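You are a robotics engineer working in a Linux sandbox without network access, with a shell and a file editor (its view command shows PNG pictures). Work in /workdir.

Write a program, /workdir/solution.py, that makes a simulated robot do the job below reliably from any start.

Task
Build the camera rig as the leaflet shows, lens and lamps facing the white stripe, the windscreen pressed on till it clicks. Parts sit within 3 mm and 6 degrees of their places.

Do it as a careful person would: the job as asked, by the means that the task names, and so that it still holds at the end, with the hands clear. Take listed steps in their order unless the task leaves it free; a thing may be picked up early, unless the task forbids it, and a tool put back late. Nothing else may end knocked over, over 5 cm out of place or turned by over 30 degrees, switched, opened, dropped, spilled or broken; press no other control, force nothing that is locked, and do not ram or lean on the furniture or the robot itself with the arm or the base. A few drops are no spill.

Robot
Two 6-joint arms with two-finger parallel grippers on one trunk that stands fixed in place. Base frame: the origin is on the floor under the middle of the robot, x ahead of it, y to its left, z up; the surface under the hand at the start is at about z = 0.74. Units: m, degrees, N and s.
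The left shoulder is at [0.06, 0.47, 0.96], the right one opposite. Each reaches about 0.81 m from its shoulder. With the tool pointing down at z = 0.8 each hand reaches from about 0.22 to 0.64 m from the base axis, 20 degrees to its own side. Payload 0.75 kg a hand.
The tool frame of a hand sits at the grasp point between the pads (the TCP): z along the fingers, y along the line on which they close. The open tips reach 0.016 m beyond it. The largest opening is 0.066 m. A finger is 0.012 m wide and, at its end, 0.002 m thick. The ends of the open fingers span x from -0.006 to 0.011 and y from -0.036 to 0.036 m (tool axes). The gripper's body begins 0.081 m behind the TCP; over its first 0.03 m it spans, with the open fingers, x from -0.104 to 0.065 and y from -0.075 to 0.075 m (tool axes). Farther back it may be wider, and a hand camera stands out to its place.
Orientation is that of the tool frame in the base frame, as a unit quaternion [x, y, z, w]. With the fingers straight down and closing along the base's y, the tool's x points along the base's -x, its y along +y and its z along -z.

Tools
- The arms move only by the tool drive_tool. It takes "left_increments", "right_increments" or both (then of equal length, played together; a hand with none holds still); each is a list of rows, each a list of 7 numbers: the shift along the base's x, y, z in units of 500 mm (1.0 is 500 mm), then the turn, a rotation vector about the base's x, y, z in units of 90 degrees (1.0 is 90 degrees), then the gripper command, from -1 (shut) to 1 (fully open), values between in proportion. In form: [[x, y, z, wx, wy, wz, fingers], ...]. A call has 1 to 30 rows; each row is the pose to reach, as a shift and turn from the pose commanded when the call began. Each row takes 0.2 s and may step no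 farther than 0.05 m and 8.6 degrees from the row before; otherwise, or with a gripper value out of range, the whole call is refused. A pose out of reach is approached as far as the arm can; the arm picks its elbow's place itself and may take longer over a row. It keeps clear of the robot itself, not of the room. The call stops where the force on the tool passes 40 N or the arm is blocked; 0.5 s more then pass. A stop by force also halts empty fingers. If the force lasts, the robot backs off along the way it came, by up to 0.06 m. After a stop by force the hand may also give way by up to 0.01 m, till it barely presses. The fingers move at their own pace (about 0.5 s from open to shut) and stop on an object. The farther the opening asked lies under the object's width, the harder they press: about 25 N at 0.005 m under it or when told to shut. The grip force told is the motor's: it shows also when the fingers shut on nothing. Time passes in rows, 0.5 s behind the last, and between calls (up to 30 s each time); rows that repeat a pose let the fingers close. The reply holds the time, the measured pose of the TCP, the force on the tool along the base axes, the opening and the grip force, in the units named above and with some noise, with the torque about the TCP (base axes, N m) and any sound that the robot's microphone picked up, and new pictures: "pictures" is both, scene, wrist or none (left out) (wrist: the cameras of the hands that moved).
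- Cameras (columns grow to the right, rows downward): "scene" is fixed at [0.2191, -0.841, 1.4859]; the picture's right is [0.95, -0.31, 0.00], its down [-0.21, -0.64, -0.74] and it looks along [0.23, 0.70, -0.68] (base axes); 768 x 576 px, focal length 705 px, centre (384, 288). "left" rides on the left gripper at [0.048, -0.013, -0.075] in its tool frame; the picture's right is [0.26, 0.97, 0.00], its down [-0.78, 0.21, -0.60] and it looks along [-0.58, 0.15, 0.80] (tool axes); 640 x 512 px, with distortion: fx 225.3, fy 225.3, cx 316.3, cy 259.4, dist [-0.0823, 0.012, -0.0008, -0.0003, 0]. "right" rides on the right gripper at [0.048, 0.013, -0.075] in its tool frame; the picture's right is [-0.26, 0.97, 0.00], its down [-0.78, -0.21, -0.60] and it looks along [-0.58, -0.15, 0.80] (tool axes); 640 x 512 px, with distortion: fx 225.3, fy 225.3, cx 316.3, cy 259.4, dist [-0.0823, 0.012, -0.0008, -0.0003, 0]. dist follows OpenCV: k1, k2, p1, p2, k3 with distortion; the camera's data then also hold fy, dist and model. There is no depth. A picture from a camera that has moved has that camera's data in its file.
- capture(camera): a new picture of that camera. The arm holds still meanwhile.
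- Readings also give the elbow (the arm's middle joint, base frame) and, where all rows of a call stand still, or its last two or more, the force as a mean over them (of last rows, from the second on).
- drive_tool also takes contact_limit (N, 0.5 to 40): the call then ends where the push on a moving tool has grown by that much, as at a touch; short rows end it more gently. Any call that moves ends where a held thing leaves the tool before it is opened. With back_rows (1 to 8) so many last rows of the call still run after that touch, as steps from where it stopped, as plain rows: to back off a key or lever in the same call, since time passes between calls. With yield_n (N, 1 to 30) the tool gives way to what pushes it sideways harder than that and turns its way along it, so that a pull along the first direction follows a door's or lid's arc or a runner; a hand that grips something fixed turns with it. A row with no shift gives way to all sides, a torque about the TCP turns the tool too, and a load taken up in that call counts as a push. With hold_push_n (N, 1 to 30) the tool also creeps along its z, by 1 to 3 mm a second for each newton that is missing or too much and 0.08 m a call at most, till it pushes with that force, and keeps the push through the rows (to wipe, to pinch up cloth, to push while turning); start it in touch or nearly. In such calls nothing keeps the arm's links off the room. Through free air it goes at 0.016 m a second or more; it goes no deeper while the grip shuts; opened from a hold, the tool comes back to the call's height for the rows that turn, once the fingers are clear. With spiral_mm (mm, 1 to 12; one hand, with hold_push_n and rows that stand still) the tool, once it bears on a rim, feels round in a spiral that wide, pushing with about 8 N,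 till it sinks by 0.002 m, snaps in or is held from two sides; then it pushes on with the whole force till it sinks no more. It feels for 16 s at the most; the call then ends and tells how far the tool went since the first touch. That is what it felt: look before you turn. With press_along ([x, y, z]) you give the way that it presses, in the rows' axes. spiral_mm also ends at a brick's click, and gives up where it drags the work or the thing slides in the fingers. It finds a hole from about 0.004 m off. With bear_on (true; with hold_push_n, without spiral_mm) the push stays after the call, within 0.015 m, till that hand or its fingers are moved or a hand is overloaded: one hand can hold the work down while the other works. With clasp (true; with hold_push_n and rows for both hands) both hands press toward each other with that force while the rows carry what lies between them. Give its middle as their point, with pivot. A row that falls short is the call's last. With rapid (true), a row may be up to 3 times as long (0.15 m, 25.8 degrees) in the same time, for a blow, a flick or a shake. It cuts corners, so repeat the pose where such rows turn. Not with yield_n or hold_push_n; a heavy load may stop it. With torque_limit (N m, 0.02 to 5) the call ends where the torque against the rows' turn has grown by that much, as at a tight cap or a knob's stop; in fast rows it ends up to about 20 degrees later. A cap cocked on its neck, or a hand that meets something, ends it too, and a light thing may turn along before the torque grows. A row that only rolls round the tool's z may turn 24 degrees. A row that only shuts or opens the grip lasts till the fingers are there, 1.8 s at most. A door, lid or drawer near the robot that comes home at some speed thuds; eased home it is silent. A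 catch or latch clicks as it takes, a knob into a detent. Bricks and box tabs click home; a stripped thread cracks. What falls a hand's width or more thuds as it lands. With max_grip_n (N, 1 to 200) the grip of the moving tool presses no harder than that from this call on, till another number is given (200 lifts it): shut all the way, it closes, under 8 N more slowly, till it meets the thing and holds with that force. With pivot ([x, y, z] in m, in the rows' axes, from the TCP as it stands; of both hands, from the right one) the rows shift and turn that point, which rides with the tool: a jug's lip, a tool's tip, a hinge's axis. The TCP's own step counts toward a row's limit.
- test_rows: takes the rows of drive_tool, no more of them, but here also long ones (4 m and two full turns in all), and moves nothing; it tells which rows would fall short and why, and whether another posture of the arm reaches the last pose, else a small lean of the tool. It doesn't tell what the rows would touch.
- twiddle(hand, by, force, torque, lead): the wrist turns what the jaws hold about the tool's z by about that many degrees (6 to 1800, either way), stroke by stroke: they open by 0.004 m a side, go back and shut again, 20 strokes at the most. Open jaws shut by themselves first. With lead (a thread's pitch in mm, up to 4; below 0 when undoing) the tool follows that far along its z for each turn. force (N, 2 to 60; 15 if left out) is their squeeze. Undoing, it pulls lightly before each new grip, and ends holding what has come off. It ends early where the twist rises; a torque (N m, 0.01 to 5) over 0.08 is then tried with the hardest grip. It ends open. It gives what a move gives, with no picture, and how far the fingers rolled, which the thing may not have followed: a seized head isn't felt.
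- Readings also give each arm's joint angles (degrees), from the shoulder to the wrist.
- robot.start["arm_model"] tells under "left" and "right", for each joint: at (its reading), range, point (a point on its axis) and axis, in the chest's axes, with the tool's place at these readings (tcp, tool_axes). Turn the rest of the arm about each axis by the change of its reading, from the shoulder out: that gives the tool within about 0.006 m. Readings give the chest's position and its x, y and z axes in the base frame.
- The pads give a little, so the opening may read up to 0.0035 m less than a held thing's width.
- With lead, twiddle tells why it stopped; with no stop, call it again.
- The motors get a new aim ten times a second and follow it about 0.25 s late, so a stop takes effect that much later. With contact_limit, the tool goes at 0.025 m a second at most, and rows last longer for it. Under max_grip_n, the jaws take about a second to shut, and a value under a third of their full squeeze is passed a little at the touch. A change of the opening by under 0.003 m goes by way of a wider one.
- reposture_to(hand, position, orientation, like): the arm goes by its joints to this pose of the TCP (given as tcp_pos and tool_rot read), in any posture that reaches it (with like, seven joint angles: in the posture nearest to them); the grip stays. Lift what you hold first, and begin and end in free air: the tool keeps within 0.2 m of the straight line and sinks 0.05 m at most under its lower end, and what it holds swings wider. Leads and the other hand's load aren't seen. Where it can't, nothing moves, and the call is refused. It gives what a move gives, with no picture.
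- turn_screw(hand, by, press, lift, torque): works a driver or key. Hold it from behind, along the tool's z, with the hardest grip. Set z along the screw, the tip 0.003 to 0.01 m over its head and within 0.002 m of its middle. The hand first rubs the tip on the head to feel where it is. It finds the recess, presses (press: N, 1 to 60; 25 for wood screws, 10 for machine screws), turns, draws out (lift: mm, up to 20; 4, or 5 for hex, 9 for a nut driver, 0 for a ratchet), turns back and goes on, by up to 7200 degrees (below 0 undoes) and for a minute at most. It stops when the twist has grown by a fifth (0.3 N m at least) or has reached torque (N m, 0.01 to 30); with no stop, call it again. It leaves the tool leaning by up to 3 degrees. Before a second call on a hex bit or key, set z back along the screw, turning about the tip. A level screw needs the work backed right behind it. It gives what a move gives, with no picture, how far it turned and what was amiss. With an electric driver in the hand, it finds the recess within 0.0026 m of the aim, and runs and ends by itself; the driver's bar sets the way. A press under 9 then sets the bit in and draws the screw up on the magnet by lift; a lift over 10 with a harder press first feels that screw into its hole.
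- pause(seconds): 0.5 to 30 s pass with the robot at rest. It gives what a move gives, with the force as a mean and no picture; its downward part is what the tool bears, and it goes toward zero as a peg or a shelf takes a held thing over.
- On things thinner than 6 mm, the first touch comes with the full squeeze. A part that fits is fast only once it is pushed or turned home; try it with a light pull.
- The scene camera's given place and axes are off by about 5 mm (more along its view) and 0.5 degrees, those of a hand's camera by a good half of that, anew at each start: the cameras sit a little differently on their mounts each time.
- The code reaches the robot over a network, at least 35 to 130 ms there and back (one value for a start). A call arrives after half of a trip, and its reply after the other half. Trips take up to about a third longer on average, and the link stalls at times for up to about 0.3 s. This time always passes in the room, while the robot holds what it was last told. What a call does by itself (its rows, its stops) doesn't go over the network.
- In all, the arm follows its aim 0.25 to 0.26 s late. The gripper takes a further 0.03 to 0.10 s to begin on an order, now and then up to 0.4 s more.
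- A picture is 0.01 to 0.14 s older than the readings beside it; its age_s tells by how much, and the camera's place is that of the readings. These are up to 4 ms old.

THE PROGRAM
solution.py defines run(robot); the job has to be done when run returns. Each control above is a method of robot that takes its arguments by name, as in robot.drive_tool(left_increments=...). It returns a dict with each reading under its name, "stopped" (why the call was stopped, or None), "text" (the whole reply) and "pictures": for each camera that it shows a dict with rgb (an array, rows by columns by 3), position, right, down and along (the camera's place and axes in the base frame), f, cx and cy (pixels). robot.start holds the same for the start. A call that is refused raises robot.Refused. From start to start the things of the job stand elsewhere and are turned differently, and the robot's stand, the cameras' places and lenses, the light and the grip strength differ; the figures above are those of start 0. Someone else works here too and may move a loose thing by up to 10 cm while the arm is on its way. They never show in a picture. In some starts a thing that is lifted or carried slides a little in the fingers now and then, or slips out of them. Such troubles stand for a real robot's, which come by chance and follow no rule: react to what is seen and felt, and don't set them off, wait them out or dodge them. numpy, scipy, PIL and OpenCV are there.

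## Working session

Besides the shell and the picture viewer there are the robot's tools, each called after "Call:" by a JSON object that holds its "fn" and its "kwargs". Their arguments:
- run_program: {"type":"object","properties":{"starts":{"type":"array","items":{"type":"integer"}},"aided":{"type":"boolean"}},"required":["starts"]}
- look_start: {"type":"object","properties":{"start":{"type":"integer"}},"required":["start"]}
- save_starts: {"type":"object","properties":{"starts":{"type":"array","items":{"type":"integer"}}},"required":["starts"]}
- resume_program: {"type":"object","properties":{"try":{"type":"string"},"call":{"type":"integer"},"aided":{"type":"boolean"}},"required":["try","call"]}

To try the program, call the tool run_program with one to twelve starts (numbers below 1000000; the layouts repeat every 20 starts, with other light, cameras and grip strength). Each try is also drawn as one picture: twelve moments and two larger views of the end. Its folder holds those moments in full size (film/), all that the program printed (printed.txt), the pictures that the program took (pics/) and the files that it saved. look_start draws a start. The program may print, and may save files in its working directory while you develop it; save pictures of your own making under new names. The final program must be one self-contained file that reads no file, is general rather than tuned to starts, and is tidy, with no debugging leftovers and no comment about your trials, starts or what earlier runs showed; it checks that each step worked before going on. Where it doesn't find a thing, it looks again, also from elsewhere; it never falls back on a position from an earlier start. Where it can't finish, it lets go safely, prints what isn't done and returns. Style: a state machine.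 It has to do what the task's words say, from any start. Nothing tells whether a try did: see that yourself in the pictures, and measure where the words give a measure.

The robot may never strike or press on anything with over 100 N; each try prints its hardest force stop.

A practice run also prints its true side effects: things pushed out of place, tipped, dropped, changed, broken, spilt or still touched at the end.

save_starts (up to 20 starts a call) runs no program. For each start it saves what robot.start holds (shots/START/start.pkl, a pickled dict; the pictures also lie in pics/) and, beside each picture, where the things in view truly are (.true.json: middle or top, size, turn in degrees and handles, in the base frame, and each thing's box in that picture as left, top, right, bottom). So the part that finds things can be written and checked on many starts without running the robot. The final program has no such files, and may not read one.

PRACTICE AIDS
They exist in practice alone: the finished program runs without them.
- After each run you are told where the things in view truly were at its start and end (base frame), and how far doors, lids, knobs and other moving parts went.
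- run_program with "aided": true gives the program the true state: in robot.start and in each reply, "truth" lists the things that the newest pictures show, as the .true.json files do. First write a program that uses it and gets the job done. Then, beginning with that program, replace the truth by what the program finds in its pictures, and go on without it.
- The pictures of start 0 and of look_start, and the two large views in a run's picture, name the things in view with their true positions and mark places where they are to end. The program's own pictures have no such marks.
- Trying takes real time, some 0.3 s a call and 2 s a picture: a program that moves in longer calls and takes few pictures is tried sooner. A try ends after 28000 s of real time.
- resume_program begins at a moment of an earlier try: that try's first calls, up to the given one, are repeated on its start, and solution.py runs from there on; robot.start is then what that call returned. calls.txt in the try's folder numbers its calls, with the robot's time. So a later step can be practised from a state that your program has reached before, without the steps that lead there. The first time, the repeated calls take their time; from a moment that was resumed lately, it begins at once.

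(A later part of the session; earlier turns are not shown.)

```bash
cd /workdir && cat src/a_geometry.py src/b_shapes.py
```

```text
"""Builds the camera rig of the leaflet with two arms.

Every thing on the table has a wire model. One Kalman filter fits these models to the edges in
the pictures and learns at the same time how the hands and cameras differ from their readings.
A planner picks the hand and grasp for each part, with a stop on the table where one grasp won't
do. A state machine fetches, fits and checks the parts in the leaflet's order.
"""
import collections
import contextlib
import dataclasses
import enum
import functools
import itertools
from dataclasses import dataclass

import cv2
import numpy as np
from scipy.spatial import ConvexHull
from scipy.spatial.transform import Rotation

MM = 1e-3
DEG = np.pi / 180
TABLE_Z = 0.74
UP = np.array([0.0, 0.0, 1.0])
HANDS = ("left", "right")


# ---------------------------------------------------------------- poses

def turn(vector):
    return Rotation.from_rotvec(np.reshape(vector, (-1, 3))).as_matrix().reshape(np.shape(vector) + (3,))


def axis_turn(axis, angle):
    """Rotation matrices about a coordinate axis; the angle may be an array."""
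    angle = np.asarray(angle, float)
    R = np.zeros(angle.shape + (3, 3))
    i, j = (axis + 1) % 3, (axis + 2) % 3
    R[..., axis, axis] = 1
    R[..., i, i] = R[..., j, j] = np.cos(angle)
    R[..., j, i] = np.sin(angle)
    R[..., i, j] = -R[..., j, i]
    return R


def rot_x(angle):
    return axis_turn(0, angle)


def rot_y(angle):
    return axis_turn(1, angle)


def rot_z(angle):
    return axis_turn(2, angle)


def pose(R=np.eye(3), p=(0.0, 0.0, 0.0)):
    p = np.asarray(p, float)
    T = np.zeros(np.broadcast_shapes(R.shape[:-2], p.shape[:-1]) + (4, 4))
    T[..., :3, :3], T[..., :3, 3], T[..., 3, 3] = R, p, 1
    return T


def inv(T):
    R = np.swapaxes(T[..., :3, :3], -1, -2)
    return pose(R, -(R @ T[..., :3, 3:])[..., 0])


def apply(T, points):
    """Points moved by a pose, or rows of points by each of a stack of poses."""
    return points @ np.swapaxes(T[..., :3, :3], -1, -2) + (T[:3, 3] if T.ndim == 2 else T[..., None, :3, 3])


def shifted(T, shift):
    return pose(T[..., :3, :3], T[..., :3, 3] + shift)


def backed(T, distance):
    """A tool pose drawn back along its fingers."""
    return shifted(T, -distance * T[..., :3, 2])


def nudge(T, twist):
    """T shifted by twist[:3] and turned about its own origin by twist[3:]."""
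    return pose(turn(twist[..., 3:]) @ T[..., :3, :3], T[..., :3, 3] + twist[..., :3])


def gap(A, B):
    """The twist that nudges B to A."""
    return np.r_[A[:3, 3] - B[:3, 3], Rotation.from_matrix(A[:3, :3] @ B[:3, :3].T).as_rotvec()]


def lever(R, origin):
    """Maps a twist about origin, in the axes R, to a twist about the base frame's origin."""
    M = np.zeros((6, 6))
    M[:3, :3] = M[3:, 3:] = R
    M[:3, 3:] = np.cross(origin, R.T).T
    return M


def unit(v):
    return v / np.maximum(norm(v), 1e-12)[..., None]


def norm(v):
    return np.sqrt(np.einsum("...i,...i", v, v))


def spread(*sigmas):
    """Six standard deviations, three in mm and three in degrees, in SI units."""
    values = np.repeat(sigmas, 3) if len(sigmas) == 2 else np.array(sigmas, float)
    return values * np.repeat([MM, DEG], 3)


def aimed(heading, tilt):
    """The tool's rotation with the fingers leaning from straight down toward a heading."""
    return rot_z(heading) @ rot_y(np.pi - np.asarray(tilt))


# ---------------------------------------------------------------- arm kinematics

UPPER_ARM = np.array([0.0595, 0.0, 0.3])
FOREARM = 0.3
HAND_LENGTH = 0.1998
JOINT_LOW = np.array([-60, -70, 27, -130, 10, -171]) * DEG      # the part of each joint's range that is used
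JOINT_HIGH = np.array([110, 67, 160, 130, 118, 171]) * DEG


class Chain:
    """Kinematics of one arm. Joint vectors and poses may be stacked."""

    def __init__(self, shoulder, sign):
        self.shoulder, self.sign = np.array(shoulder, float), sign

    def frames(self, q):
        """Elbow, wrist, tool pose and the six joint axes."""
        s = self.sign
        waist = rot_z(s * q[..., 0])
        upper = waist @ rot_y(q[..., 1])
        fore = upper @ rot_y(q[..., 2])
        rolled = fore @ rot_z(s * q[..., 3])
        R = rolled @ rot_y(q[..., 4]) @ rot_z(s * q[..., 5])
        elbow = self.shoulder + upper @ UPPER_ARM
        wrist = elbow + fore[..., 2] * FOREARM
        axes = [s * waist[..., 2], waist[..., 1], waist[..., 1], s * fore[..., 2], rolled[..., 1], s * R[..., 2]]
        return elbow, wrist, pose(R, wrist + R[..., 2] * HAND_LENGTH), np.stack(axes, -2)

    def forward(self, q):
        return self.frames(q)[2]

    def pivots(self, elbow, wrist):
        return np.stack(np.broadcast_arrays(self.shoulder, self.shoulder, elbow, wrist, wrist, wrist), -2)

    def jacobian(self, q, point=None):
        """Twist per joint, about the TCP or another point that rides with the tool."""
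        elbow, wrist, T, axes = self.frames(q)
        point = T[:3, 3] if point is None else point
        return np.r_[np.cross(axes, point - self.pivots(elbow, wrist)).T, axes.T]

    def weight_torque(self, q):
        """Rough torque of the arm's own weight on each joint."""
        elbow, wrist, T, axes = self.frames(q)
        links = ((0.8, (self.shoulder + elbow) / 2, 2), (0.7, (elbow + wrist) / 2, 3),
                 (1.0, wrist + T[..., :3, :3] @ [-0.01, 0, 0.09], 6))
        pivots, sideways = self.pivots(elbow, wrist), np.cross(axes, UP)
        return sum(9.81 * mass * ((centre[..., None, :] - pivots) * sideways).sum(-1) * (np.arange(6) < joints)
                   for mass, centre, joints in links)

    def inverse(self, T):
        """Joint angles with the elbow up; NaN where the pose is out of reach."""
        w = T[..., :3, 3] - T[..., :3, 2] * HAND_LENGTH - self.shoulder
        upper, offset = norm(UPPER_ARM), np.arctan2(UPPER_ARM[0], UPPER_ARM[2])
        cosine = (norm(w) ** 2 - upper ** 2 - FOREARM ** 2) / (2 * upper * FOREARM)
        cosine = np.where(np.abs(cosine) <= 1, cosine, np.nan)
        bend = np.arccos(cosine)
        waist = np.arctan2(w[..., 1], w[..., 0])
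        shoulder = (np.arctan2(norm(w[..., :2]), w[..., 2]) - offset
                    - np.arctan2(FOREARM * np.sin(bend), upper + FOREARM * cosine))
        M = np.swapaxes(rot_z(waist) @ rot_y(shoulder + bend + offset), -1, -2) @ T[..., :3, :3]
        return np.stack([self.sign * waist, shoulder, bend + offset,
                         self.sign * np.arctan2(M[..., 1, 2], M[..., 0, 2]),
                         np.arccos(M[..., 2, 2].clip(-1, 1)),
                         self.sign * np.arctan2(M[..., 2, 1], -M[..., 2, 0])], -1)

    @staticmethod
    def leeway(q):
        """Smallest distance of a joint from its limit or from a singular posture."""
        return np.nan_to_num(np.minimum(q - JOINT_LOW, JOINT_HIGH - q).min(-1), nan=-1.0)


# ---------------------------------------------------------------- models of the things (mm)

def rect(width, depth, z, x=0.0, y=0.0):
    return np.array([[x + i * width / 2, y + j * depth / 2, z] for i, j in ((-1, -1), (1, -1), (1, 1), (-1, 1))])


def ring(radius, z, x=0.0, y=0.0, corners=20):
    angles = np.arange(corners) * 2 * np.pi / corners
    return np.c_[x + radius * np.cos(angles), y + radius * np.sin(angles), np.full(corners, z)]


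def upright(points):
    """A flat outline stood up to face along y."""
    return points[:, [0, 2, 1]]


def box_corners(box):
    return np.array(list(itertools.product(*box.T)))


def evenly(weights, count):
    """So many indices, spread in proportion to the weights."""
    return np.searchsorted(np.cumsum(weights), (np.arange(count) + 0.5) / count * weights.sum())


class Shape:
    """A thing made of convex solids and pockets. Its foot is at z = 0 and its front faces -y."""

    def __init__(self, symmetry=1):
        self.symmetry = symmetry        # turns about z that leave it the same; 0 for a round thing
        self.edges = np.zeros((0, 2, 3))
        self.ridges, self.facings = np.zeros((0, 4, 3)), np.zeros((0, 2, 3))    # edges between two faces
        self.solids, self.tubes, self.boxes, self.decals = [], [], [], []
        self.spots, self.tones = np.zeros((0, 3)), np.zeros(0, int)
        self.templates = {}

    def lines(self, starts, ends):
        self.edges = np.r_[self.edges, np.stack([starts, ends], 1) * MM]
        return self

    def outline(self, points):
        return self.lines(points, np.roll(points, -1, 0))

    def ridge(self, core, faces, rounding):
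        """An edge between two faces, rounded about a core line."""
        self.ridges = np.r_[self.ridges, [np.r_[core, np.multiply(faces, rounding)] * MM]]
        self.facings = np.r_[self.facings, [faces]]

    def solid(self, points, sign=1):
        self.solids.append((np.unique(ConvexHull(points * MM).equations.round(7), axis=0), sign))
        if sign > 0:
            self.boxes.append(np.array([points.min(0), points.max(0)]) * MM)
        return self

    def spot(self, points, tone):
        self.spots = np.r_[self.spots, np.reshape(points, (-1, 3)) * MM]
        self.tones = np.r_[self.tones, np.full(len(self.spots) - len(self.tones), TONES.index(tone))]
        return self

    def patch(self, corners, tone, margin=0.0):
        """Colour samples on a quadrilateral; they replace those that lay there."""
        if margin:
            inside = ((self.spots > (corners.min(0) - margin) * MM) & (self.spots < (corners.max(0) + margin) * MM))
            self.spots, self.tones = self.spots[~inside.all(1)], self.tones[~inside.all(1)]
        if tone:
            sides = corners[[1, 3]] - corners[0]
            a, b = ((np.arange(n) + 0.5) / n for n in np.ceil(np.sqrt(norm(sides)) / 1.8).astype(int))
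            self.spot(corners[0] + a[:, None, None] * sides[0] + b[:, None] * sides[1], tone)
        return self

    def decal(self, corners, tone, steepness=0.0):
        """A patch on a top face; its edges count where the sight line is at least so steep."""
        self.decals.append((np.stack([corners, np.roll(corners, -1, 0)], 1) * MM, steepness))
        return self.patch(corners, tone, 2.5)

    def box(self, width, depth, z0, z1, tone, rounding=0.0, x=0.0, y=0.0):
        """A box whose edges are rounded with a radius."""
        low, high = rect(width, depth, z0, x, y), rect(width, depth, z1, x, y)
        for face in [low, high] + [np.array([low[i], low[i - 1], high[i - 1], high[i]]) for i in range(4)]:
            self.patch(face, tone)
        middle, half = (low[0] + high[2]) / 2, (high[2] - low[0]) / 2
        self.solid(middle + box_corners(np.outer([-1, 1], half - 0.3 * rounding)))
        self.boxes[-1] = np.array([low[0], high[2]]) * MM
        for axis, *signs in itertools.product(range(3), (-1, 1), (-1, 1)):
            along, *faces = np.roll(np.eye(3), -axis, 0) * np.c_[[1, *signs]]
            self.ridge(middle + (np.outer([-1, 1], along) + sum(faces)) * (half - rounding), faces, rounding)
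        return self

    def pocket(self, width, depth, floor, top, x=0.0, y=0.0, chamfer=1.0, tone=None):
        throat = rect(width, depth, top - chamfer, x, y)
        mouth = rect(width + 2 * chamfer, depth + 2 * chamfer, top, x, y)
        self.solid(np.r_[rect(width, depth, floor, x, y), throat], -1).outline(throat)
        if chamfer:
            self.solid(np.r_[throat, mouth], -1).outline(mouth)
        return self.patch(mouth, tone, 1.0)

    def tube(self, low, high, tone, roundings=(0, 0)):
        """A cylinder or cone between two rings, whose ends may be rounded."""
        ends, hull = [], []
        for rim, other, rounding in zip((low, high), (high, low), roundings):
            outward, radial = unit(rim.mean(0) - other.mean(0)), unit(rim - rim.mean(0))
            core = rim - rounding * (outward + radial)
            for i in range(len(rim)):
                self.ridge(core[[i - 1, i]], [unit(radial[i - 1] + radial[i]), outward], rounding)
            ends.append(((rim.mean(0) - rounding * outward) * MM, norm(rim[0] - rim.mean(0)) * MM))
            hull += [core + rounding * outward, core + rounding * radial]
            self.spot((rim[::5] + rim.mean(0)) / 2, tone)
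        self.tubes.append(ends)
        return self.spot([low[::2] * t + high[::2] * (1 - t) for t in (0.25, 0.5, 0.75)], tone).solid(np.vstack(hull))

    @property
    def bounds(self):
        boxes = np.array(self.boxes)
        return boxes[:, 0].min(0), boxes[:, 1].max(0)

    @property
    def centre(self):
        return np.mean(self.bounds, 0)

    @property
    def radius(self):
        low, high = self.bounds
        return norm(high - low) / 2

    def edges_from(self, eye):
        """The edges as seen from the eye, and how well each is placed; on round surfaces they shift with the view."""
        facing = (self.facings * (eye - self.ridges[:, :1])).sum(2)
        crease = (facing > 0).all(1, keepdims=True)
        out = (unit(np.where(crease, 1, np.abs(facing[:, ::-1])))[..., None] * self.ridges[:, 2:]).sum(1)
        edges = [self.ridges[:, :2] + out[:, None], self.edges]
        edges += [rim for rim, steepness in self.decals if unit(eye - rim.mean((0, 1)))[2] > steepness]
        for (a, radius_a), (b, radius_b) in self.tubes:
            axis = unit(b - a)
            radial = (eye - a) - axis * ((eye - a) @ axis)
            cosine = min(radius_a / max(norm(radial), 1e-9), 0.99)
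            for side in (1, -1):
                n = unit(radial) * cosine + side * np.cross(axis, unit(radial)) * np.sqrt(1 - cosine ** 2)
                edges.append([[a + n * radius_a, b + n * radius_b]])
        edges = np.concatenate(edges)
        trust = (facing > 0).any(1) / (1 + crease[:, 0] * (norm(out) / MM) ** 2)
        return edges, np.r_[trust, np.ones(len(edges) - len(trust))]

    def hides(self, eye, points, depth=0.5 * MM):
        """Whether the sight lines to the points run through the thing."""
        rays, through = points - eye, np.zeros(len(points))
        for planes, sign in self.solids:
            slope = rays @ planes[:, :3].T
            slope[np.abs(slope) < 1e-12] = 1e-12
            t = -(planes[:, :3] @ eye + planes[:, 3]) / slope
            enter, leave = np.where(slope < 0, t, 0).max(1), np.where(slope > 0, t, 1).min(1)
            through += sign * (leave.clip(None, 1) - enter.clip(0)).clip(0)
        return through * norm(rays) > depth

    def rests(self):
        """The ways it can lie on a flat surface, with its middle over the origin; upright comes first."""
        sides = [rot_z(k * np.pi / 2) for k in range(4 // (self.symmetry or 4))]
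        turns = [np.eye(3), *(rot_x(np.pi / 2) @ side for side in sides), rot_x(np.pi)]
        corners = box_corners(np.array(self.bounds) * [[1, 1, 0], [1, 1, 1]])
        return [pose(R, -np.r_[(R @ self.boxes[0].mean(0))[:2], (corners @ R[2]).min()]) for R in turns]

    def template(self, heading, height):
        """A fixed number of edge samples and colour spots, as seen from a direction (in steps of 15 degrees)."""
        if (heading, height) not in self.templates:
            direction = rot_z(heading * 15 * DEG) @ rot_y(-height * 15 * DEG) @ [1, 0, 0]
            distance = 0.3 + 2 * self.radius
            eye = self.centre + distance * direction
            points, along, weights = self.edge_samples(eye, self.radius / distance / 10)
            some = evenly(np.sqrt(weights), 60)
            shown = ~self.hides(eye, self.spots, 1.2 * MM) + 1e-9
            spots = evenly(shown / np.sqrt(np.bincount(self.tones, shown)[self.tones]), 24)
            self.templates[heading, height] = np.r_[points[some], self.spots[spots]], along[some], self.tones[spots]
        return self.templates[heading, height]

    def edge_samples(self, eye, spacing):
        """Visible points on the edges, an angle `spacing` apart, with the edges' directions and weights."""
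        edges, trust = self.edges_from(eye)
        along = edges[:, 1] - edges[:, 0]
        counts = np.ceil(norm(along) / norm(edges.mean(1) - eye) / spacing).astype(int).clip(1, 70) * (trust > 0)
        which = np.repeat(np.arange(len(edges)), counts)
        t = (np.arange(len(which)) - np.repeat(np.cumsum(counts) - counts, counts) + 0.5) / counts[which]
        points, along = edges[which, 0] + along[which] * t[:, None], unit(along)[which]
        keep = ~self.hides(eye, points) & (norm(np.cross(along, unit(points - eye))) > 0.2)
        return points[keep], along[keep], (trust / (1 + counts / 6))[which[keep]]


# Colours against the table's, as ranges of three logarithms: brightness, red over blue, green over both.
TONE_RANGES = {
    "dark": ((-9, -0.7), (-0.22, 0.15), (-0.08, 0.08)), "grey": ((-1.3, -0.2), (-0.2, -0.025), (-0.05, 0.05)),
    "white": ((-0.45, 9), (-0.2, 0.12), (-0.06, 0.06)), "pale": ((-0.8, 9), (-0.15, 0.55), (-0.06, 0.1)),
    "red": ((-9, 0), (0.15, 9), (-9, -0.11)), "blue": ((-9, 0), (-9, -0.22), (-0.3, 0.02)),
    "green": ((-9, 0), (-0.6, 0.2), (0.18, 9)), "amber": ((-9, 0.3), (0.75, 9), (0.06, 9)),
    "orange": ((-9, 0), (0.75, 9), (-0.05, 9)), "wood": ((-1.3, 0.1), (0.25, 0.75), (0, 0.13)),
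    "glass": ((-1.25, 0), (0.08, 0.55), (0, 0.2))}
TONES = tuple(TONE_RANGES)


def rack(side):
    shape = Shape().box(170, 130, 0, 18, "wood")
    shape.pocket(19, 19, 6, 18, 50 * side, 40, 0).pocket(70, 5, 6, 18, -40 * side, 40, 0)
    if side > 0:
        shape.outline(ring(11, 18, 60, -30.5))
        return shape.pocket(35, 17.5, 6, 18, 5, -30.5, 0).pocket(35, 17.5, 6, 18, -55, -30.5, 0)
    shape.pocket(24, 12, 6, 18, -58.5, -30.5, 0)
    return shape.pocket(30, 17, 6, 18, 0, -30.5, 0).pocket(35, 17, 6, 18, 58, -30.5, 0)


def on_leaflet(points):
    """A flat outline laid on the leaning leaflet."""
    return points @ rot_x(60.3 * DEG).T - [0, 96, 0]


def make_shapes():
    base = Shape().box(340, 119.5, 0, 22, "dark", 0.7).decal(rect(331, 10.3, 22.1, 0, -52), "white")
    base.pocket(51, 39, 14, 22).pocket(28.8, 14.8, 8, 22, 85, -30)
    base.pocket(16.5, 16.5, 6, 22, -135).pocket(16.5, 16.5, 6, 22, 135)

    camera = Shape().box(118, 41.6, 0, 66, "dark", 0.4)
    camera.tube(upright(ring(24.5, -20.8, 0, 35)), upright(ring(24.5, -50.9, 0, 35)), "dark", (0, 2.6))
    camera.boxes[1:] = [np.array([[-a, -51, 35 - b], [a, -21, 35 + b]]) * MM
                        for a, b in ((25, 11), (22.5, 18), (18, 22.5), (11, 25))]
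    camera.pocket(33.8, 15.8, 36, 66, 36).pocket(18.8, 18.8, 56, 66, -3).pocket(22.8, 10.8, 44, 66, -40)

    lamp = Shape().box(80, 36, 18, 74, "dark", 1.0).box(31, 30.6, 0, 18.7, "dark")
    lamp.pocket(33.8, 15.8, 44, 74, 0, 5).pocket(68.8, 3.8, 26, 74, 0, -11.5)
    window = upright(rect(59, 35, -18.05, 0, 49.7))
    lamp.outline(window).patch(window, "glass", 1.0)

    holder = Shape(4).box(28, 28, 13, 34, "grey", 0.2).box(18, 18, 0, 14, "grey", 1.4)
    holder.outline(ring(10.4, 33)).solid(np.r_[ring(10.4, 17), ring(11.4, 34)], -1).patch(rect(18, 18, 34), None, 2.0)

    remote = Shape(2).box(27.4, 12.8, 0, 56, "white", 1.9)
    for y in (-7.3, 7.3):
        remote.outline(upright(ring(6.8, y, 0, 42, 12))).patch(upright(rect(14, 14, y, 0, 42)), None, 2.0)
        remote.patch(upright(rect(9, 9, y, 0, 42)), "red")

    sheet, drawing = on_leaflet(rect(420, 300, 0, 0, 154.5)), on_leaflet(rect(143, 50, 0, 118.5, 48))
    leaflet = Shape().outline(sheet).outline(drawing).solid(on_leaflet(np.r_[rect(410, 290, 0, 0, 154.5),
                                                                             rect(410, 290, -2, 0, 154.5)]))
    leaflet.boxes = [np.array([[-210, z * 0.57 - 96, z], [210, 96, z + 22]]) * MM for z in range(0, 265, 22)]
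    plan = Shape().outline(drawing).patch(drawing, "dark").patch(on_leaflet(rect(143, 8, 0, 118.5, 16)), "white")
    plan.patch(on_leaflet(rect(143, 8, 0, 118.5, 80)), "white").boxes.append(drawing[::2] * MM)

    return {
        "leaflet": leaflet, "plan": plan, "base": base, "camera": camera, "lamp": lamp, "holder": holder, "remote": remote,
        "left rack": rack(1), "right rack": rack(-1),
        "riser": Shape(2).box(50, 38, 0, 26.3, "red", 1.2).patch(rect(30, 18, 26), None, 2.0)
                         .box(29.6, 17.7, 26, 36, "pale"),
        "battery": Shape(2).box(33, 15, 0, 48, "blue", 2.0).decal(rect(24.3, 8.2, 47.8), "white", 0.45),
        "drive": Shape(2).box(21.8, 9.4, 0, 44, "orange", 0.6),
        "microphone": Shape(0).tube(ring(10.2, 0), ring(10.2, 44.6), "pale")
                              .tube(ring(10.2, 44.6), ring(10.2, 64), "dark", (0, 4.2)),
        "windscreen": Shape(0).tube(ring(18, 0), ring(18, 33), "green").tube(ring(18, 33), ring(11, 40), "green"),
        "pole": Shape(4).box(15.5, 15.5, 0, 85, "pale", 0.3),
        "filter": Shape(2).box(68, 3, 0, 54, "amber").box(29.5, 5.7, 54, 70, "amber", 0.4),
    }


SHAPES = make_shapes()

# What stands in the racks: kind and the place of its foot.
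RACK_STOCK = {"left rack": (("pole", (50, 40, 6)), ("filter", (-40, 40, 6))),
              "right rack": (("pole", (-50, 40, 6)), ("filter", (40, 40, 6)), ("drive", (-58.5, -30.5, 6)))}
STOCK = {"base": 1, "left rack": 1, "right rack": 1, "leaflet": 1, "camera": 1, "lamp": 2, "riser": 1, "windscreen": 1,
         "battery": 3, "holder": 1, "microphone": 1, "remote": 1, "pole": 2, "filter": 2, "drive": 1}

# A finger in the tool's axes with its pad at y = 0: two convex hulls, and its sharp edges.
FINGER_HULLS = (
    np.array([[-1, -0.3, 17], [12, -0.3, 17], [-1, 2.5, 17], [12, 2.5, 17],
              [-22, 5, -40], [23, 3, -42], [-22, 12, -40], [-13, 24, -42], [19, 24, -42]]) * MM,
    np.array([[-22, 5, -40], [23, 3, -42], [28, 4, -48], [30, 5, -57], [22, 6, -75], [-22, 6, -62], [-19, 6, -75],
              [23, 24, -42], [28, 25, -48], [30, 26, -57], [20, 33, -75], [-15, 33, -75]]) * MM)
FINGER_EDGES = np.array([[[10.9, 0.55, 16.4], [1.45, 0.28, 15.75]], [[-1.13, 0.14, 15.55], [-20.7, 5.52, -38.8]],
                         [[9.29, 1.24, 13.9], [16.2, 15.7, -20.0]]])


def sphere_grid(xs, ys, zs, radius):
    return [(x, y, z, radius) for x in xs for y in ys for z in zs]


# Spheres (x, y, z, radius) that fill a finger, and the rest of the hand.
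FINGER_SPHERES = np.array(
    sphere_grid((2, 6, 10), (1.2,), (15,), 1.2) + sphere_grid((0, 5, 10), (2.7,), (9,), 2.5)
    + sphere_grid((-2, 4, 10), (5,), (1,), 3.7) + sphere_grid((-5, 3, 10), (7.5,), (-9,), 5)
    + sphere_grid((-8, 1, 10), (10.5,), (-22,), 7.5) + sphere_grid((-11, 1, 13), (15,), (-39,), 10)
    + sphere_grid((-8, 16), (19,), (-60,), 14)) * MM
HAND_SPHERES = np.array(
    sphere_grid((-20, 20), (-55, -28, 0, 28, 55), (-100,), 21) + sphere_grid((-85, -55), (-15, 15), (-102, -132), 21)
    + sphere_grid((48,), (-12, 12), (-92,), 19) + sphere_grid((0,), (-35, 35), (-130,), 38)
    + sphere_grid((0,), (0,), (-165, -205), 42)) * MM
PLATFORM = np.array([[-0.25, -0.61, 0.78], [0.18, 0.61, 0.835]])        # the plate that the arms stand on
BOTH_FINGERS = np.array([[1, 1, 1], [1, -1, 1]])


def on_fingers(points, opening):
    """Points of the finger model on both fingers, in the tool's axes."""
    return np.stack([(points + [0, opening / 2, 0]) * side for side in BOTH_FINGERS])


def hand_spheres(openings):
    """Centres and radii of the spheres of a whole hand, for one opening or several; the body has a margin."""
    spheres = np.r_[FINGER_SPHERES, FINGER_SPHERES * [1, -1, 1, 1], HAND_SPHERES + [0, 0, 0, 4 * MM]]
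    side = np.repeat([1, -1, 0], [len(FINGER_SPHERES), len(FINGER_SPHERES), len(HAND_SPHERES)])
    return spheres[:, :3] + np.multiply.outer(openings, np.outer(side, [0, 0.5, 0])), spheres[:, 3]
```

```bash
cd /workdir && cat src/c_view.py src/d_belief.py
```

```text
# ---------------------------------------------------------------- pictures

BINS = 12           # directions of edges that are told apart
PIXEL_SIGMA = 0.45
GOOD_FIT = 0.45     # share of a thing's edges that must be met in a picture
SURE_FIT = 0.62     # the share that is asked for where a thing may lie in any way
NO_FIT = 0.3        # under this share, a thing in plain sight isn't where it was


def bin_of(normal):
    return np.round(np.arctan2(normal[..., 1], normal[..., 0]) / np.pi * BINS).astype(int) % BINS


def across(tangent):
    return unit(tangent)[..., ::-1] * [-1, 1]


def table_grid(x0, x1, y0, y1, step):
    x, y = np.meshgrid(np.arange(x0, x1, step), np.arange(y0, y1, step), indexing="ij")
    return np.stack([x, y, np.full_like(x, TABLE_Z)], -1)


class View:
    """One picture. Points are given in the camera's axes."""

    def __init__(self, picture, camera):
        self.camera, self.rgb = camera, np.asarray(picture["rgb"])
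        self.f, self.centre = float(picture["f"]), (float(picture["cx"]), float(picture["cy"]))
        self.dist = [float(k) for k in picture.get("dist", np.zeros(5))]
        self.size = self.rgb.shape[1::-1]
        self.image = cv2.GaussianBlur(np.sqrt(self.rgb.astype(np.float32) + 4) * 16, (0, 0), 0.6)
        self.sight = np.pad(np.full(np.subtract(self.size[::-1], 6), 255, np.uint8), 3)     # how far, in cm
        self.explained, self.maps = np.zeros_like(self.sight), {}
        self.shares = {}        # for each thing, the share of its edges that this picture has met

    def confirms(self, body):
        return self.shares.get(body, 0) >= GOOD_FIT

    def project(self, points):
        depth = np.maximum(points[..., 2], 1 * MM)
        x, y = points[..., 0] / depth, points[..., 1] / depth
        k1, k2, p1, p2 = self.dist[:4]
        r = x * x + y * y
        g = 1 + k1 * r + k2 * r * r + 2 * (p1 * y + p2 * x)
        return np.stack([(x * g + p2 * r) * self.f + self.centre[0], (y * g + p1 * r) * self.f + self.centre[1]], -1)

    def slopes(self, points):
        """The points' pixels, and how these move with the points."""
        uv = self.project(points[..., None, :] + np.r_[np.zeros((1, 3)), np.eye(3) * 1e-6])
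        return uv[..., 0, :], np.swapaxes(uv[..., 1:, :] - uv[..., :1, :], -1, -2) / 1e-6

    def cells(self, uv):
        """Rows and columns of pixels, kept within the picture."""
        return tuple((uv[..., i] + 0.5).clip(0, self.size[i] - 1).astype(np.int32) for i in (1, 0))

    def sees(self, points, uv=None):
        uv = self.project(points) if uv is None else uv
        return (self.sight[self.cells(uv)] > 100 * points[..., 2]) & (points[..., 2] > 20 * MM)

    def hull(self, points, border):
        """The pixels within the convex hull of points."""
        mask = np.zeros_like(self.sight)
        t = np.linspace(0, 0.5, 4)[:, None, None, None]
        points = (points[:, None] * t + points * (1 - t)).reshape(-1, 3)
        points = points[points[:, 2] > np.maximum(4 * MM, 0.3 * norm(points[:, :2]))]
        if len(points):
            hull = cv2.convexHull(self.project(points).clip(-4000, 4000).round().astype(np.int32))
            cv2.fillConvexPoly(mask, hull, 1)
            cv2.polylines(mask, [hull], True, 1, 2 * border + 1)
        return mask.view(bool)

    def cover(self, points, border, depth=None):
        """Marks the convex hull of points as hiding what lies behind it, or beyond a depth."""
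        depth = points[:, 2].min() if depth is None else depth
        np.minimum(self.sight, np.uint8(np.clip(100 * depth, 0, 255)), out=self.sight, where=self.hull(points, border))

    def match(self, uv, normal, reach):
        """Offset along each normal to the nearest clear edge, and its contrast."""
        span = np.ceil(reach) + 1.5
        steps = np.arange(-span, span + 0.1, 0.5)
        line = uv[:, None] + normal[:, None] * steps[:, None]
        grids = ((line + across(normal)[:, None] * side).astype(np.float32) for side in (-1.3, 0, 1.3))
        profile = sum(cv2.remap(self.image, grid, None, cv2.INTER_CUBIC, borderMode=cv2.BORDER_REPLICATE)
                      for grid in grids) / 3
        slope = np.sqrt(((profile[:, 2:] - profile[:, :-2]) ** 2).mean(2))
        before, at, after, steps = slope[:, :-2], slope[:, 1:-1], slope[:, 2:], steps[2:-2]
        merit = ((at >= before) & (at > after)) * np.minimum(at, 30) ** 0.7 * np.exp(-0.5 * (steps / reach / 0.6) ** 2)
        best = np.arange(len(uv)), merit.argmax(1)
        before, at, after = before[best], at[best], after[best]
        offset = steps[best[1]] + 0.25 * (before - after) / np.minimum(before - 2 * at + after, -1e-6)
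        found = merit[best] > 0
        return np.where(found, offset, 0), found * at

    def edge_map(self, slack):
        """For each direction, how clear an edge lies within `slack` pixels."""
        if 0 not in self.maps:
            self.maps[0] = self.find_edges()
        if slack not in self.maps:
            kernel = np.ones((2 * slack - 1,) * 2, np.uint8)
            self.maps[slack] = np.array([cv2.blur(cv2.dilate(layer, kernel), (slack // 2 * 2 + 3,) * 2)
                                         for layer in self.maps[0]])
            if slack == 1:
                self.maps[1] = np.minimum(self.maps[1], 127) * 2
        return self.maps[slack]

    def tone_map(self):
        """For each tone, how well each pixel has it. The bright, plain part of the table is the yardstick."""
        if "tones" not in self.maps:
            rgb = cv2.GaussianBlur(self.rgb.astype(np.float32), (0, 0), 0.8) + 6
            table = apply(inv(self.camera.place()), table_grid(0.3, 0.7, -0.45, 0.45, 0.01).reshape(-1, 3))
            table = rgb[self.cells(self.project(table[self.sees(table)]))]
            table = table if len(table) > 100 else rgb[self.sight == 255][::50]
            table = table[table.std(1) < 0.12 * table.mean(1)]
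            table = np.median(table[np.argsort(table.sum(1))[int(0.6 * len(table)):]], 0)
            mixing = np.array([[1 / 3, 1 / 3, 1 / 3], [1, 0, -1], [-0.5, 1, -0.5]])
            features = cv2.split(cv2.transform(np.log(rgb / table), mixing))
            self.maps["tones"] = np.array([
                255 * np.min([np.minimum(feature - low, high - feature) / soft + 0.5
                              for feature, (low, high), soft in zip(features, ranges, (0.3, 0.04, 0.04))], 0).clip(0, 1)
                for ranges in TONE_RANGES.values()], np.uint8)
        return self.maps["tones"]

    def find_edges(self):
        gx, gy = (cv2.Sobel(self.image, -1, i, 1 - i, scale=1 / 8) for i in (1, 0))
        xx, yy, xy = (cv2.transform(a * b, np.ones((1, 3)) / 3) for a, b in ((gx, gx), (gy, gy), (gx, gy)))
        size = np.sqrt(xx + yy)
        clear = ((size - 1) / 5).clip(0, 1) * (size / (cv2.dilate(size, np.ones((3, 3), np.uint8)) + 0.1)) ** 2
        clear = (clear * (self.sight > 0) * 255).astype(np.uint8)
        angle = (cv2.phase(xx - yy, 2 * xy) / (2 * np.pi) * 256).astype(np.uint8)
        tables = np.cos((np.arange(256) / 256 - np.arange(BINS)[:, None] / BINS) * np.pi) ** 12 * 255
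        return np.array([cv2.multiply(clear, cv2.LUT(angle, table.astype(np.uint8)), scale=1 / 255)
                         for table in tables])


@dataclass
class Outline:
    """Samples of a thing's edges, placed in a camera's axes, and the point that twists turn them about."""
    points: np.ndarray
    along: np.ndarray
    weights: np.ndarray
    pivot: np.ndarray

    def moved(self, twist):
        R = turn(twist[3:])
        return Outline((self.points - self.pivot) @ R.T + self.pivot + twist[:3], self.along @ R.T,
                       self.weights, self.pivot + twist[:3])

    def flow(self, view):
        """Pixels, the edges' normals there, and how the pixels move with a twist."""
        uv, G = view.slopes(self.points)
        normal = across((G @ self.along[..., None])[..., 0])
        return uv, normal, np.concatenate([G, np.cross((self.points - self.pivot)[:, None], G)], -1)

    def doubt(self, view, covariance):
        """By how many pixels the edges may be off."""
        _, normal, J = self.flow(view)
        J = (normal[:, None] @ J)[:, 0]
        return np.sqrt(np.percentile(((J @ covariance) * J).sum(1), 80))

    def search(self, view, covariance, rng):
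        """The twist that lays the samples on edges, found by drawing from ever narrower clouds."""
        values, vectors = np.linalg.eigh(covariance)
        root = vectors * np.sqrt(values.clip(0))
        doubt = self.doubt(view, covariance)
        some = rng.permutation(len(self.points))[:250]
        few = Outline(self.points[some], self.along[some], np.sqrt(self.weights[some]), self.pivot)
        uv, normal, J = few.flow(view)
        J, bins = (J @ root).reshape(-1, 6).T.astype(np.float32), bin_of(normal)
        best = np.zeros((1, 6))
        for slack, step in ((7, 7), (7, 7), (3, 3), (3, 3), (1, 1.5), (1, 0.8))[0 if doubt > 6 else 2 if doubt > 2 else 4:]:
            if len(best) == 1:
                draws = rng.normal(size=(int(np.clip(300 * doubt, 600, 4000)), 6)) * 1.3
            else:
                spreading = np.linalg.cholesky(np.linalg.inv(J @ J.T / len(uv) / step ** 2 + 4 * np.eye(6)))
                draws = np.repeat(best, 25, 0) + rng.normal(size=(25 * len(best), 6)) @ spreading.T * 0.6
            draws = np.r_[best, draws]
            rows, columns = view.cells(uv.astype(np.float32) + (draws.astype(np.float32) @ J).reshape(-1, *uv.shape))
            merit = view.edge_map(slack)[bins, rows, columns] @ few.weights / few.weights.sum() / 255
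            best = draws[np.argsort(0.004 * (draws ** 2).sum(1) - merit)[:30]]
        return root @ best[0]

    def fit(self, view, covariance, twist, reach):
        """Draws the samples onto the edges. Gives the twist, its information and pull, and the share that fits."""
        for reach in (reach, (reach + 1.5) / 2, 1.5):
            uv, normal, J = self.moved(twist).flow(view)
            J = (normal[:, None] @ J)[:, 0]
            offset, contrast = view.match(uv, normal, reach)
            step = np.zeros(6)
            for _ in range(4):
                inlier = 1 / (1 + ((offset - J @ step) / (0.25 + reach / 3)) ** 2) ** 2
                weighted = J.T * (inlier * ((contrast - 1.5) / 5).clip(0, 1) * self.weights / PIXEL_SIGMA ** 2)
                information, pull = weighted @ J, weighted @ offset
                step = np.linalg.solve(np.eye(6) + covariance @ information,
                                       covariance @ (pull + information @ twist)) - twist
            twist = twist + step
        met = ((contrast - 1.5) / 2.5).clip(0, 1) / (1 + (offset - J @ step) ** 2)
        return twist, information, pull - information @ step, np.average(met, weights=np.sqrt(self.weights))

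    def model_error(self, view):
        """Covariance of the twist that small faults of the model and of the edges' look may feign."""
        distance, ray = norm(self.pivot), unit(self.pivot)
        blur = 0.12 * MM + 0.15 * distance / view.f
        angle = blur / (norm(self.points - self.points.mean(0)).mean() + 1 * MM)
        error = np.diag(np.repeat([blur, angle], 3) ** 2)
        error[:3, :3] += np.outer(ray, ray) * (0.5 * angle * distance) ** 2
        return error


# ---------------------------------------------------------------- what is believed, and how surely

class Frame:
    """A pose relative to a parent frame, or to the base frame, with six error states in the filter."""

    def __init__(self, T, parent=None):
        self.T, self.parent, self.slot = T, parent, None

    def place(self):
        return self.T if self.parent is None else self.parent.place() @ self.T

    def own_lever(self):
        return lever(np.eye(3) if self.parent is None else self.parent.place()[:3, :3], self.place()[:3, 3])

    def jacobian(self, states):
        """Twist about the base frame's origin per error state."""
        J = np.zeros((6, states)) if self.parent is None else self.parent.jacobian(states)
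        J[:, self.slot] = self.own_lever()
        return J

    def correct(self, error):
        self.T = nudge(self.T, error)

    def rides_on(self, frame):
        return self.parent is not None and (self.parent is frame or self.parent.rides_on(frame))


class Body(Frame):
    """A thing in the room."""

    def __init__(self, kind, T, parent=None):
        super().__init__(T, parent)
        self.kind, self.shape = kind, SHAPES[kind]

    def middle(self):
        return apply(self.place(), self.shape.centre)


class Hand(Frame):
    """Where a hand truly is for a reading: the arm's foot, the joints' zeros, gains and sag, and some play."""

    PLAY = spread(0.8, 0.3)
    SIGMA = np.r_[PLAY, spread(2.0, 0.5), np.array([0.8, 1.0, 1.2, 2.0, 2.5, 2.0]) * DEG,
                  np.array([0, 0.1, 0.2, 0.8, 1.0, 0.5]) * DEG, np.full(6, 0.004)]
    MID_POSTURE = np.array([45, 15, 85, 0, 75, 0]) * DEG

    def __init__(self, chain, q):
        super().__init__(None)
        self.chain, self.q, self.errors = chain, q, np.zeros(len(self.SIGMA))

    def joint_error(self, q):
        zero, sag, gain = self.errors[12:].reshape(3, 6)
        return zero + sag * self.chain.weight_torque(q) + gain * (q - self.MID_POSTURE)

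    def foot(self):
        shoulder = pose(p=self.chain.shoulder)
        return nudge(shoulder, self.errors[6:12]) @ inv(shoulder)

    def true_pose(self, q):
        return nudge(self.foot() @ self.chain.forward(q + self.joint_error(q)), self.errors[:6])

    def reading_for(self, T):
        """The joint readings at which the hand is truly at T; NaN where that is out of reach."""
        q = self.chain.inverse(inv(self.foot()) @ nudge(T, -self.errors[:6]))
        return q - self.joint_error(q - self.errors[12:18])

    def place(self):
        if self.T is None:
            self.T = self.true_pose(self.q)
        return self.T

    def jacobian(self, states):
        at_tcp = lever(np.eye(3), self.place()[:3, 3])
        J = np.zeros((6, states))
        joints = at_tcp @ self.chain.jacobian(self.q)
        J[:, self.slot] = np.c_[at_tcp, lever(np.eye(3), self.chain.shoulder), joints,
                                joints * self.chain.weight_torque(self.q), joints * (self.q - self.MID_POSTURE)]
        return J

    def correct(self, error):
        self.errors, self.T = self.errors + error, None


class Belief:
    """The filter over all frames."""

    def __init__(self):
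        self.frames, self.P = [], np.zeros((0, 0))

    def add(self, frame, sigma):
        frame.slot = slice(len(self.P), len(self.P) + len(sigma))
        self.frames.append(frame)
        self.P = np.pad(self.P, (0, len(sigma)))
        self.loosen(frame, sigma)
        return frame

    def remove(self, frame):
        self.P = np.delete(np.delete(self.P, frame.slot, 0), frame.slot, 1)
        self.frames.remove(frame)
        start = 0
        for other in self.frames:
            other.slot = slice(start, start + other.slot.stop - other.slot.start)
            start = other.slot.stop

    def loosen(self, frame, sigma, R=np.eye(3)):
        """Adds doubt to a frame's pose, along the axes R of its parent."""
        root = np.diag(sigma)
        root[:6] = lever(R, np.zeros(3)) @ root[:6]
        self.P[frame.slot, frame.slot] += root @ root.T

    def reset(self, frame, T, sigma):
        """Replaces all that is known of a frame's pose."""
        frame.T, self.P[frame.slot], self.P[:, frame.slot] = T, 0, 0
        self.loosen(frame, sigma)

    def attach(self, frame, parent):
        """Lets the frame ride on another from now on, where it is."""
        J, place = frame.jacobian(len(self.P)), frame.place()
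        frame.parent, frame.T = parent, place
        if parent is not None:
            J, frame.T = J - parent.jacobian(len(self.P)), inv(parent.place()) @ place
        rows = np.linalg.solve(frame.own_lever(), J)
        self.P[frame.slot] = rows @ self.P
        self.P[:, frame.slot] = self.P @ rows.T

    def snapshot(self, frame):
        """A frame that stays where the given one is now."""
        copy = self.add(Frame(np.eye(4), frame), np.zeros(6))
        self.attach(copy, None)
        return copy

    def move_hand(self, hand, q):
        """New readings: the play is the more renewed, the farther the joints have gone."""
        kept = np.exp(-norm(q - hand.q) / 0.6)
        play = slice(hand.slot.start, hand.slot.start + 6)
        self.P[play] *= kept
        self.P[:, play] *= kept
        self.P[play, play] += np.diag(Hand.PLAY ** 2) * (1 - kept ** 2)
        hand.errors[:6] *= kept
        hand.q, hand.T = q, None

    def relative(self, frame, other, point):
        """Twist of a frame against another per error state, about a point and in the other's axes."""
        J = frame.jacobian(len(self.P)) - other.jacobian(len(self.P))
        return np.linalg.solve(lever(other.place()[:3, :3], point), J)

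    def covariance(self, frame, other, point):
        A = self.relative(frame, other, point)
        return A @ self.P @ A.T

    def update(self, linearise, information, pull=np.zeros(6)):
        """Takes in a measured twist; linearise() gives what is left of it, and its Jacobian."""
        applied = np.zeros(len(self.P))
        for _ in range(4):
            residual, A = linearise()
            K = self.P @ A.T
            blend = np.linalg.inv(np.eye(6) + information @ A @ K)
            step = K @ blend @ (pull + information @ (residual + A @ applied)) - applied
            for frame in self.frames:
                if step[frame.slot].any():
                    frame.correct(step[frame.slot])
            applied += step
            if norm((A @ step)[3:]) < 1 * DEG:
                break
        self.P -= K @ blend @ information @ K.T
        self.P = (self.P + self.P.T) / 2

    def pin(self, frame, T, sigma, R=np.eye(3)):
        """Takes in that a frame's pose is T within sigma, along the axes R of its parent."""
        A = np.zeros((6, len(self.P)))
        A[:, frame.slot] = np.eye(6)
        root = lever(R, np.zeros(3)) / sigma
        self.update(lambda: (gap(T, frame.T), A), root @ root.T)
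```

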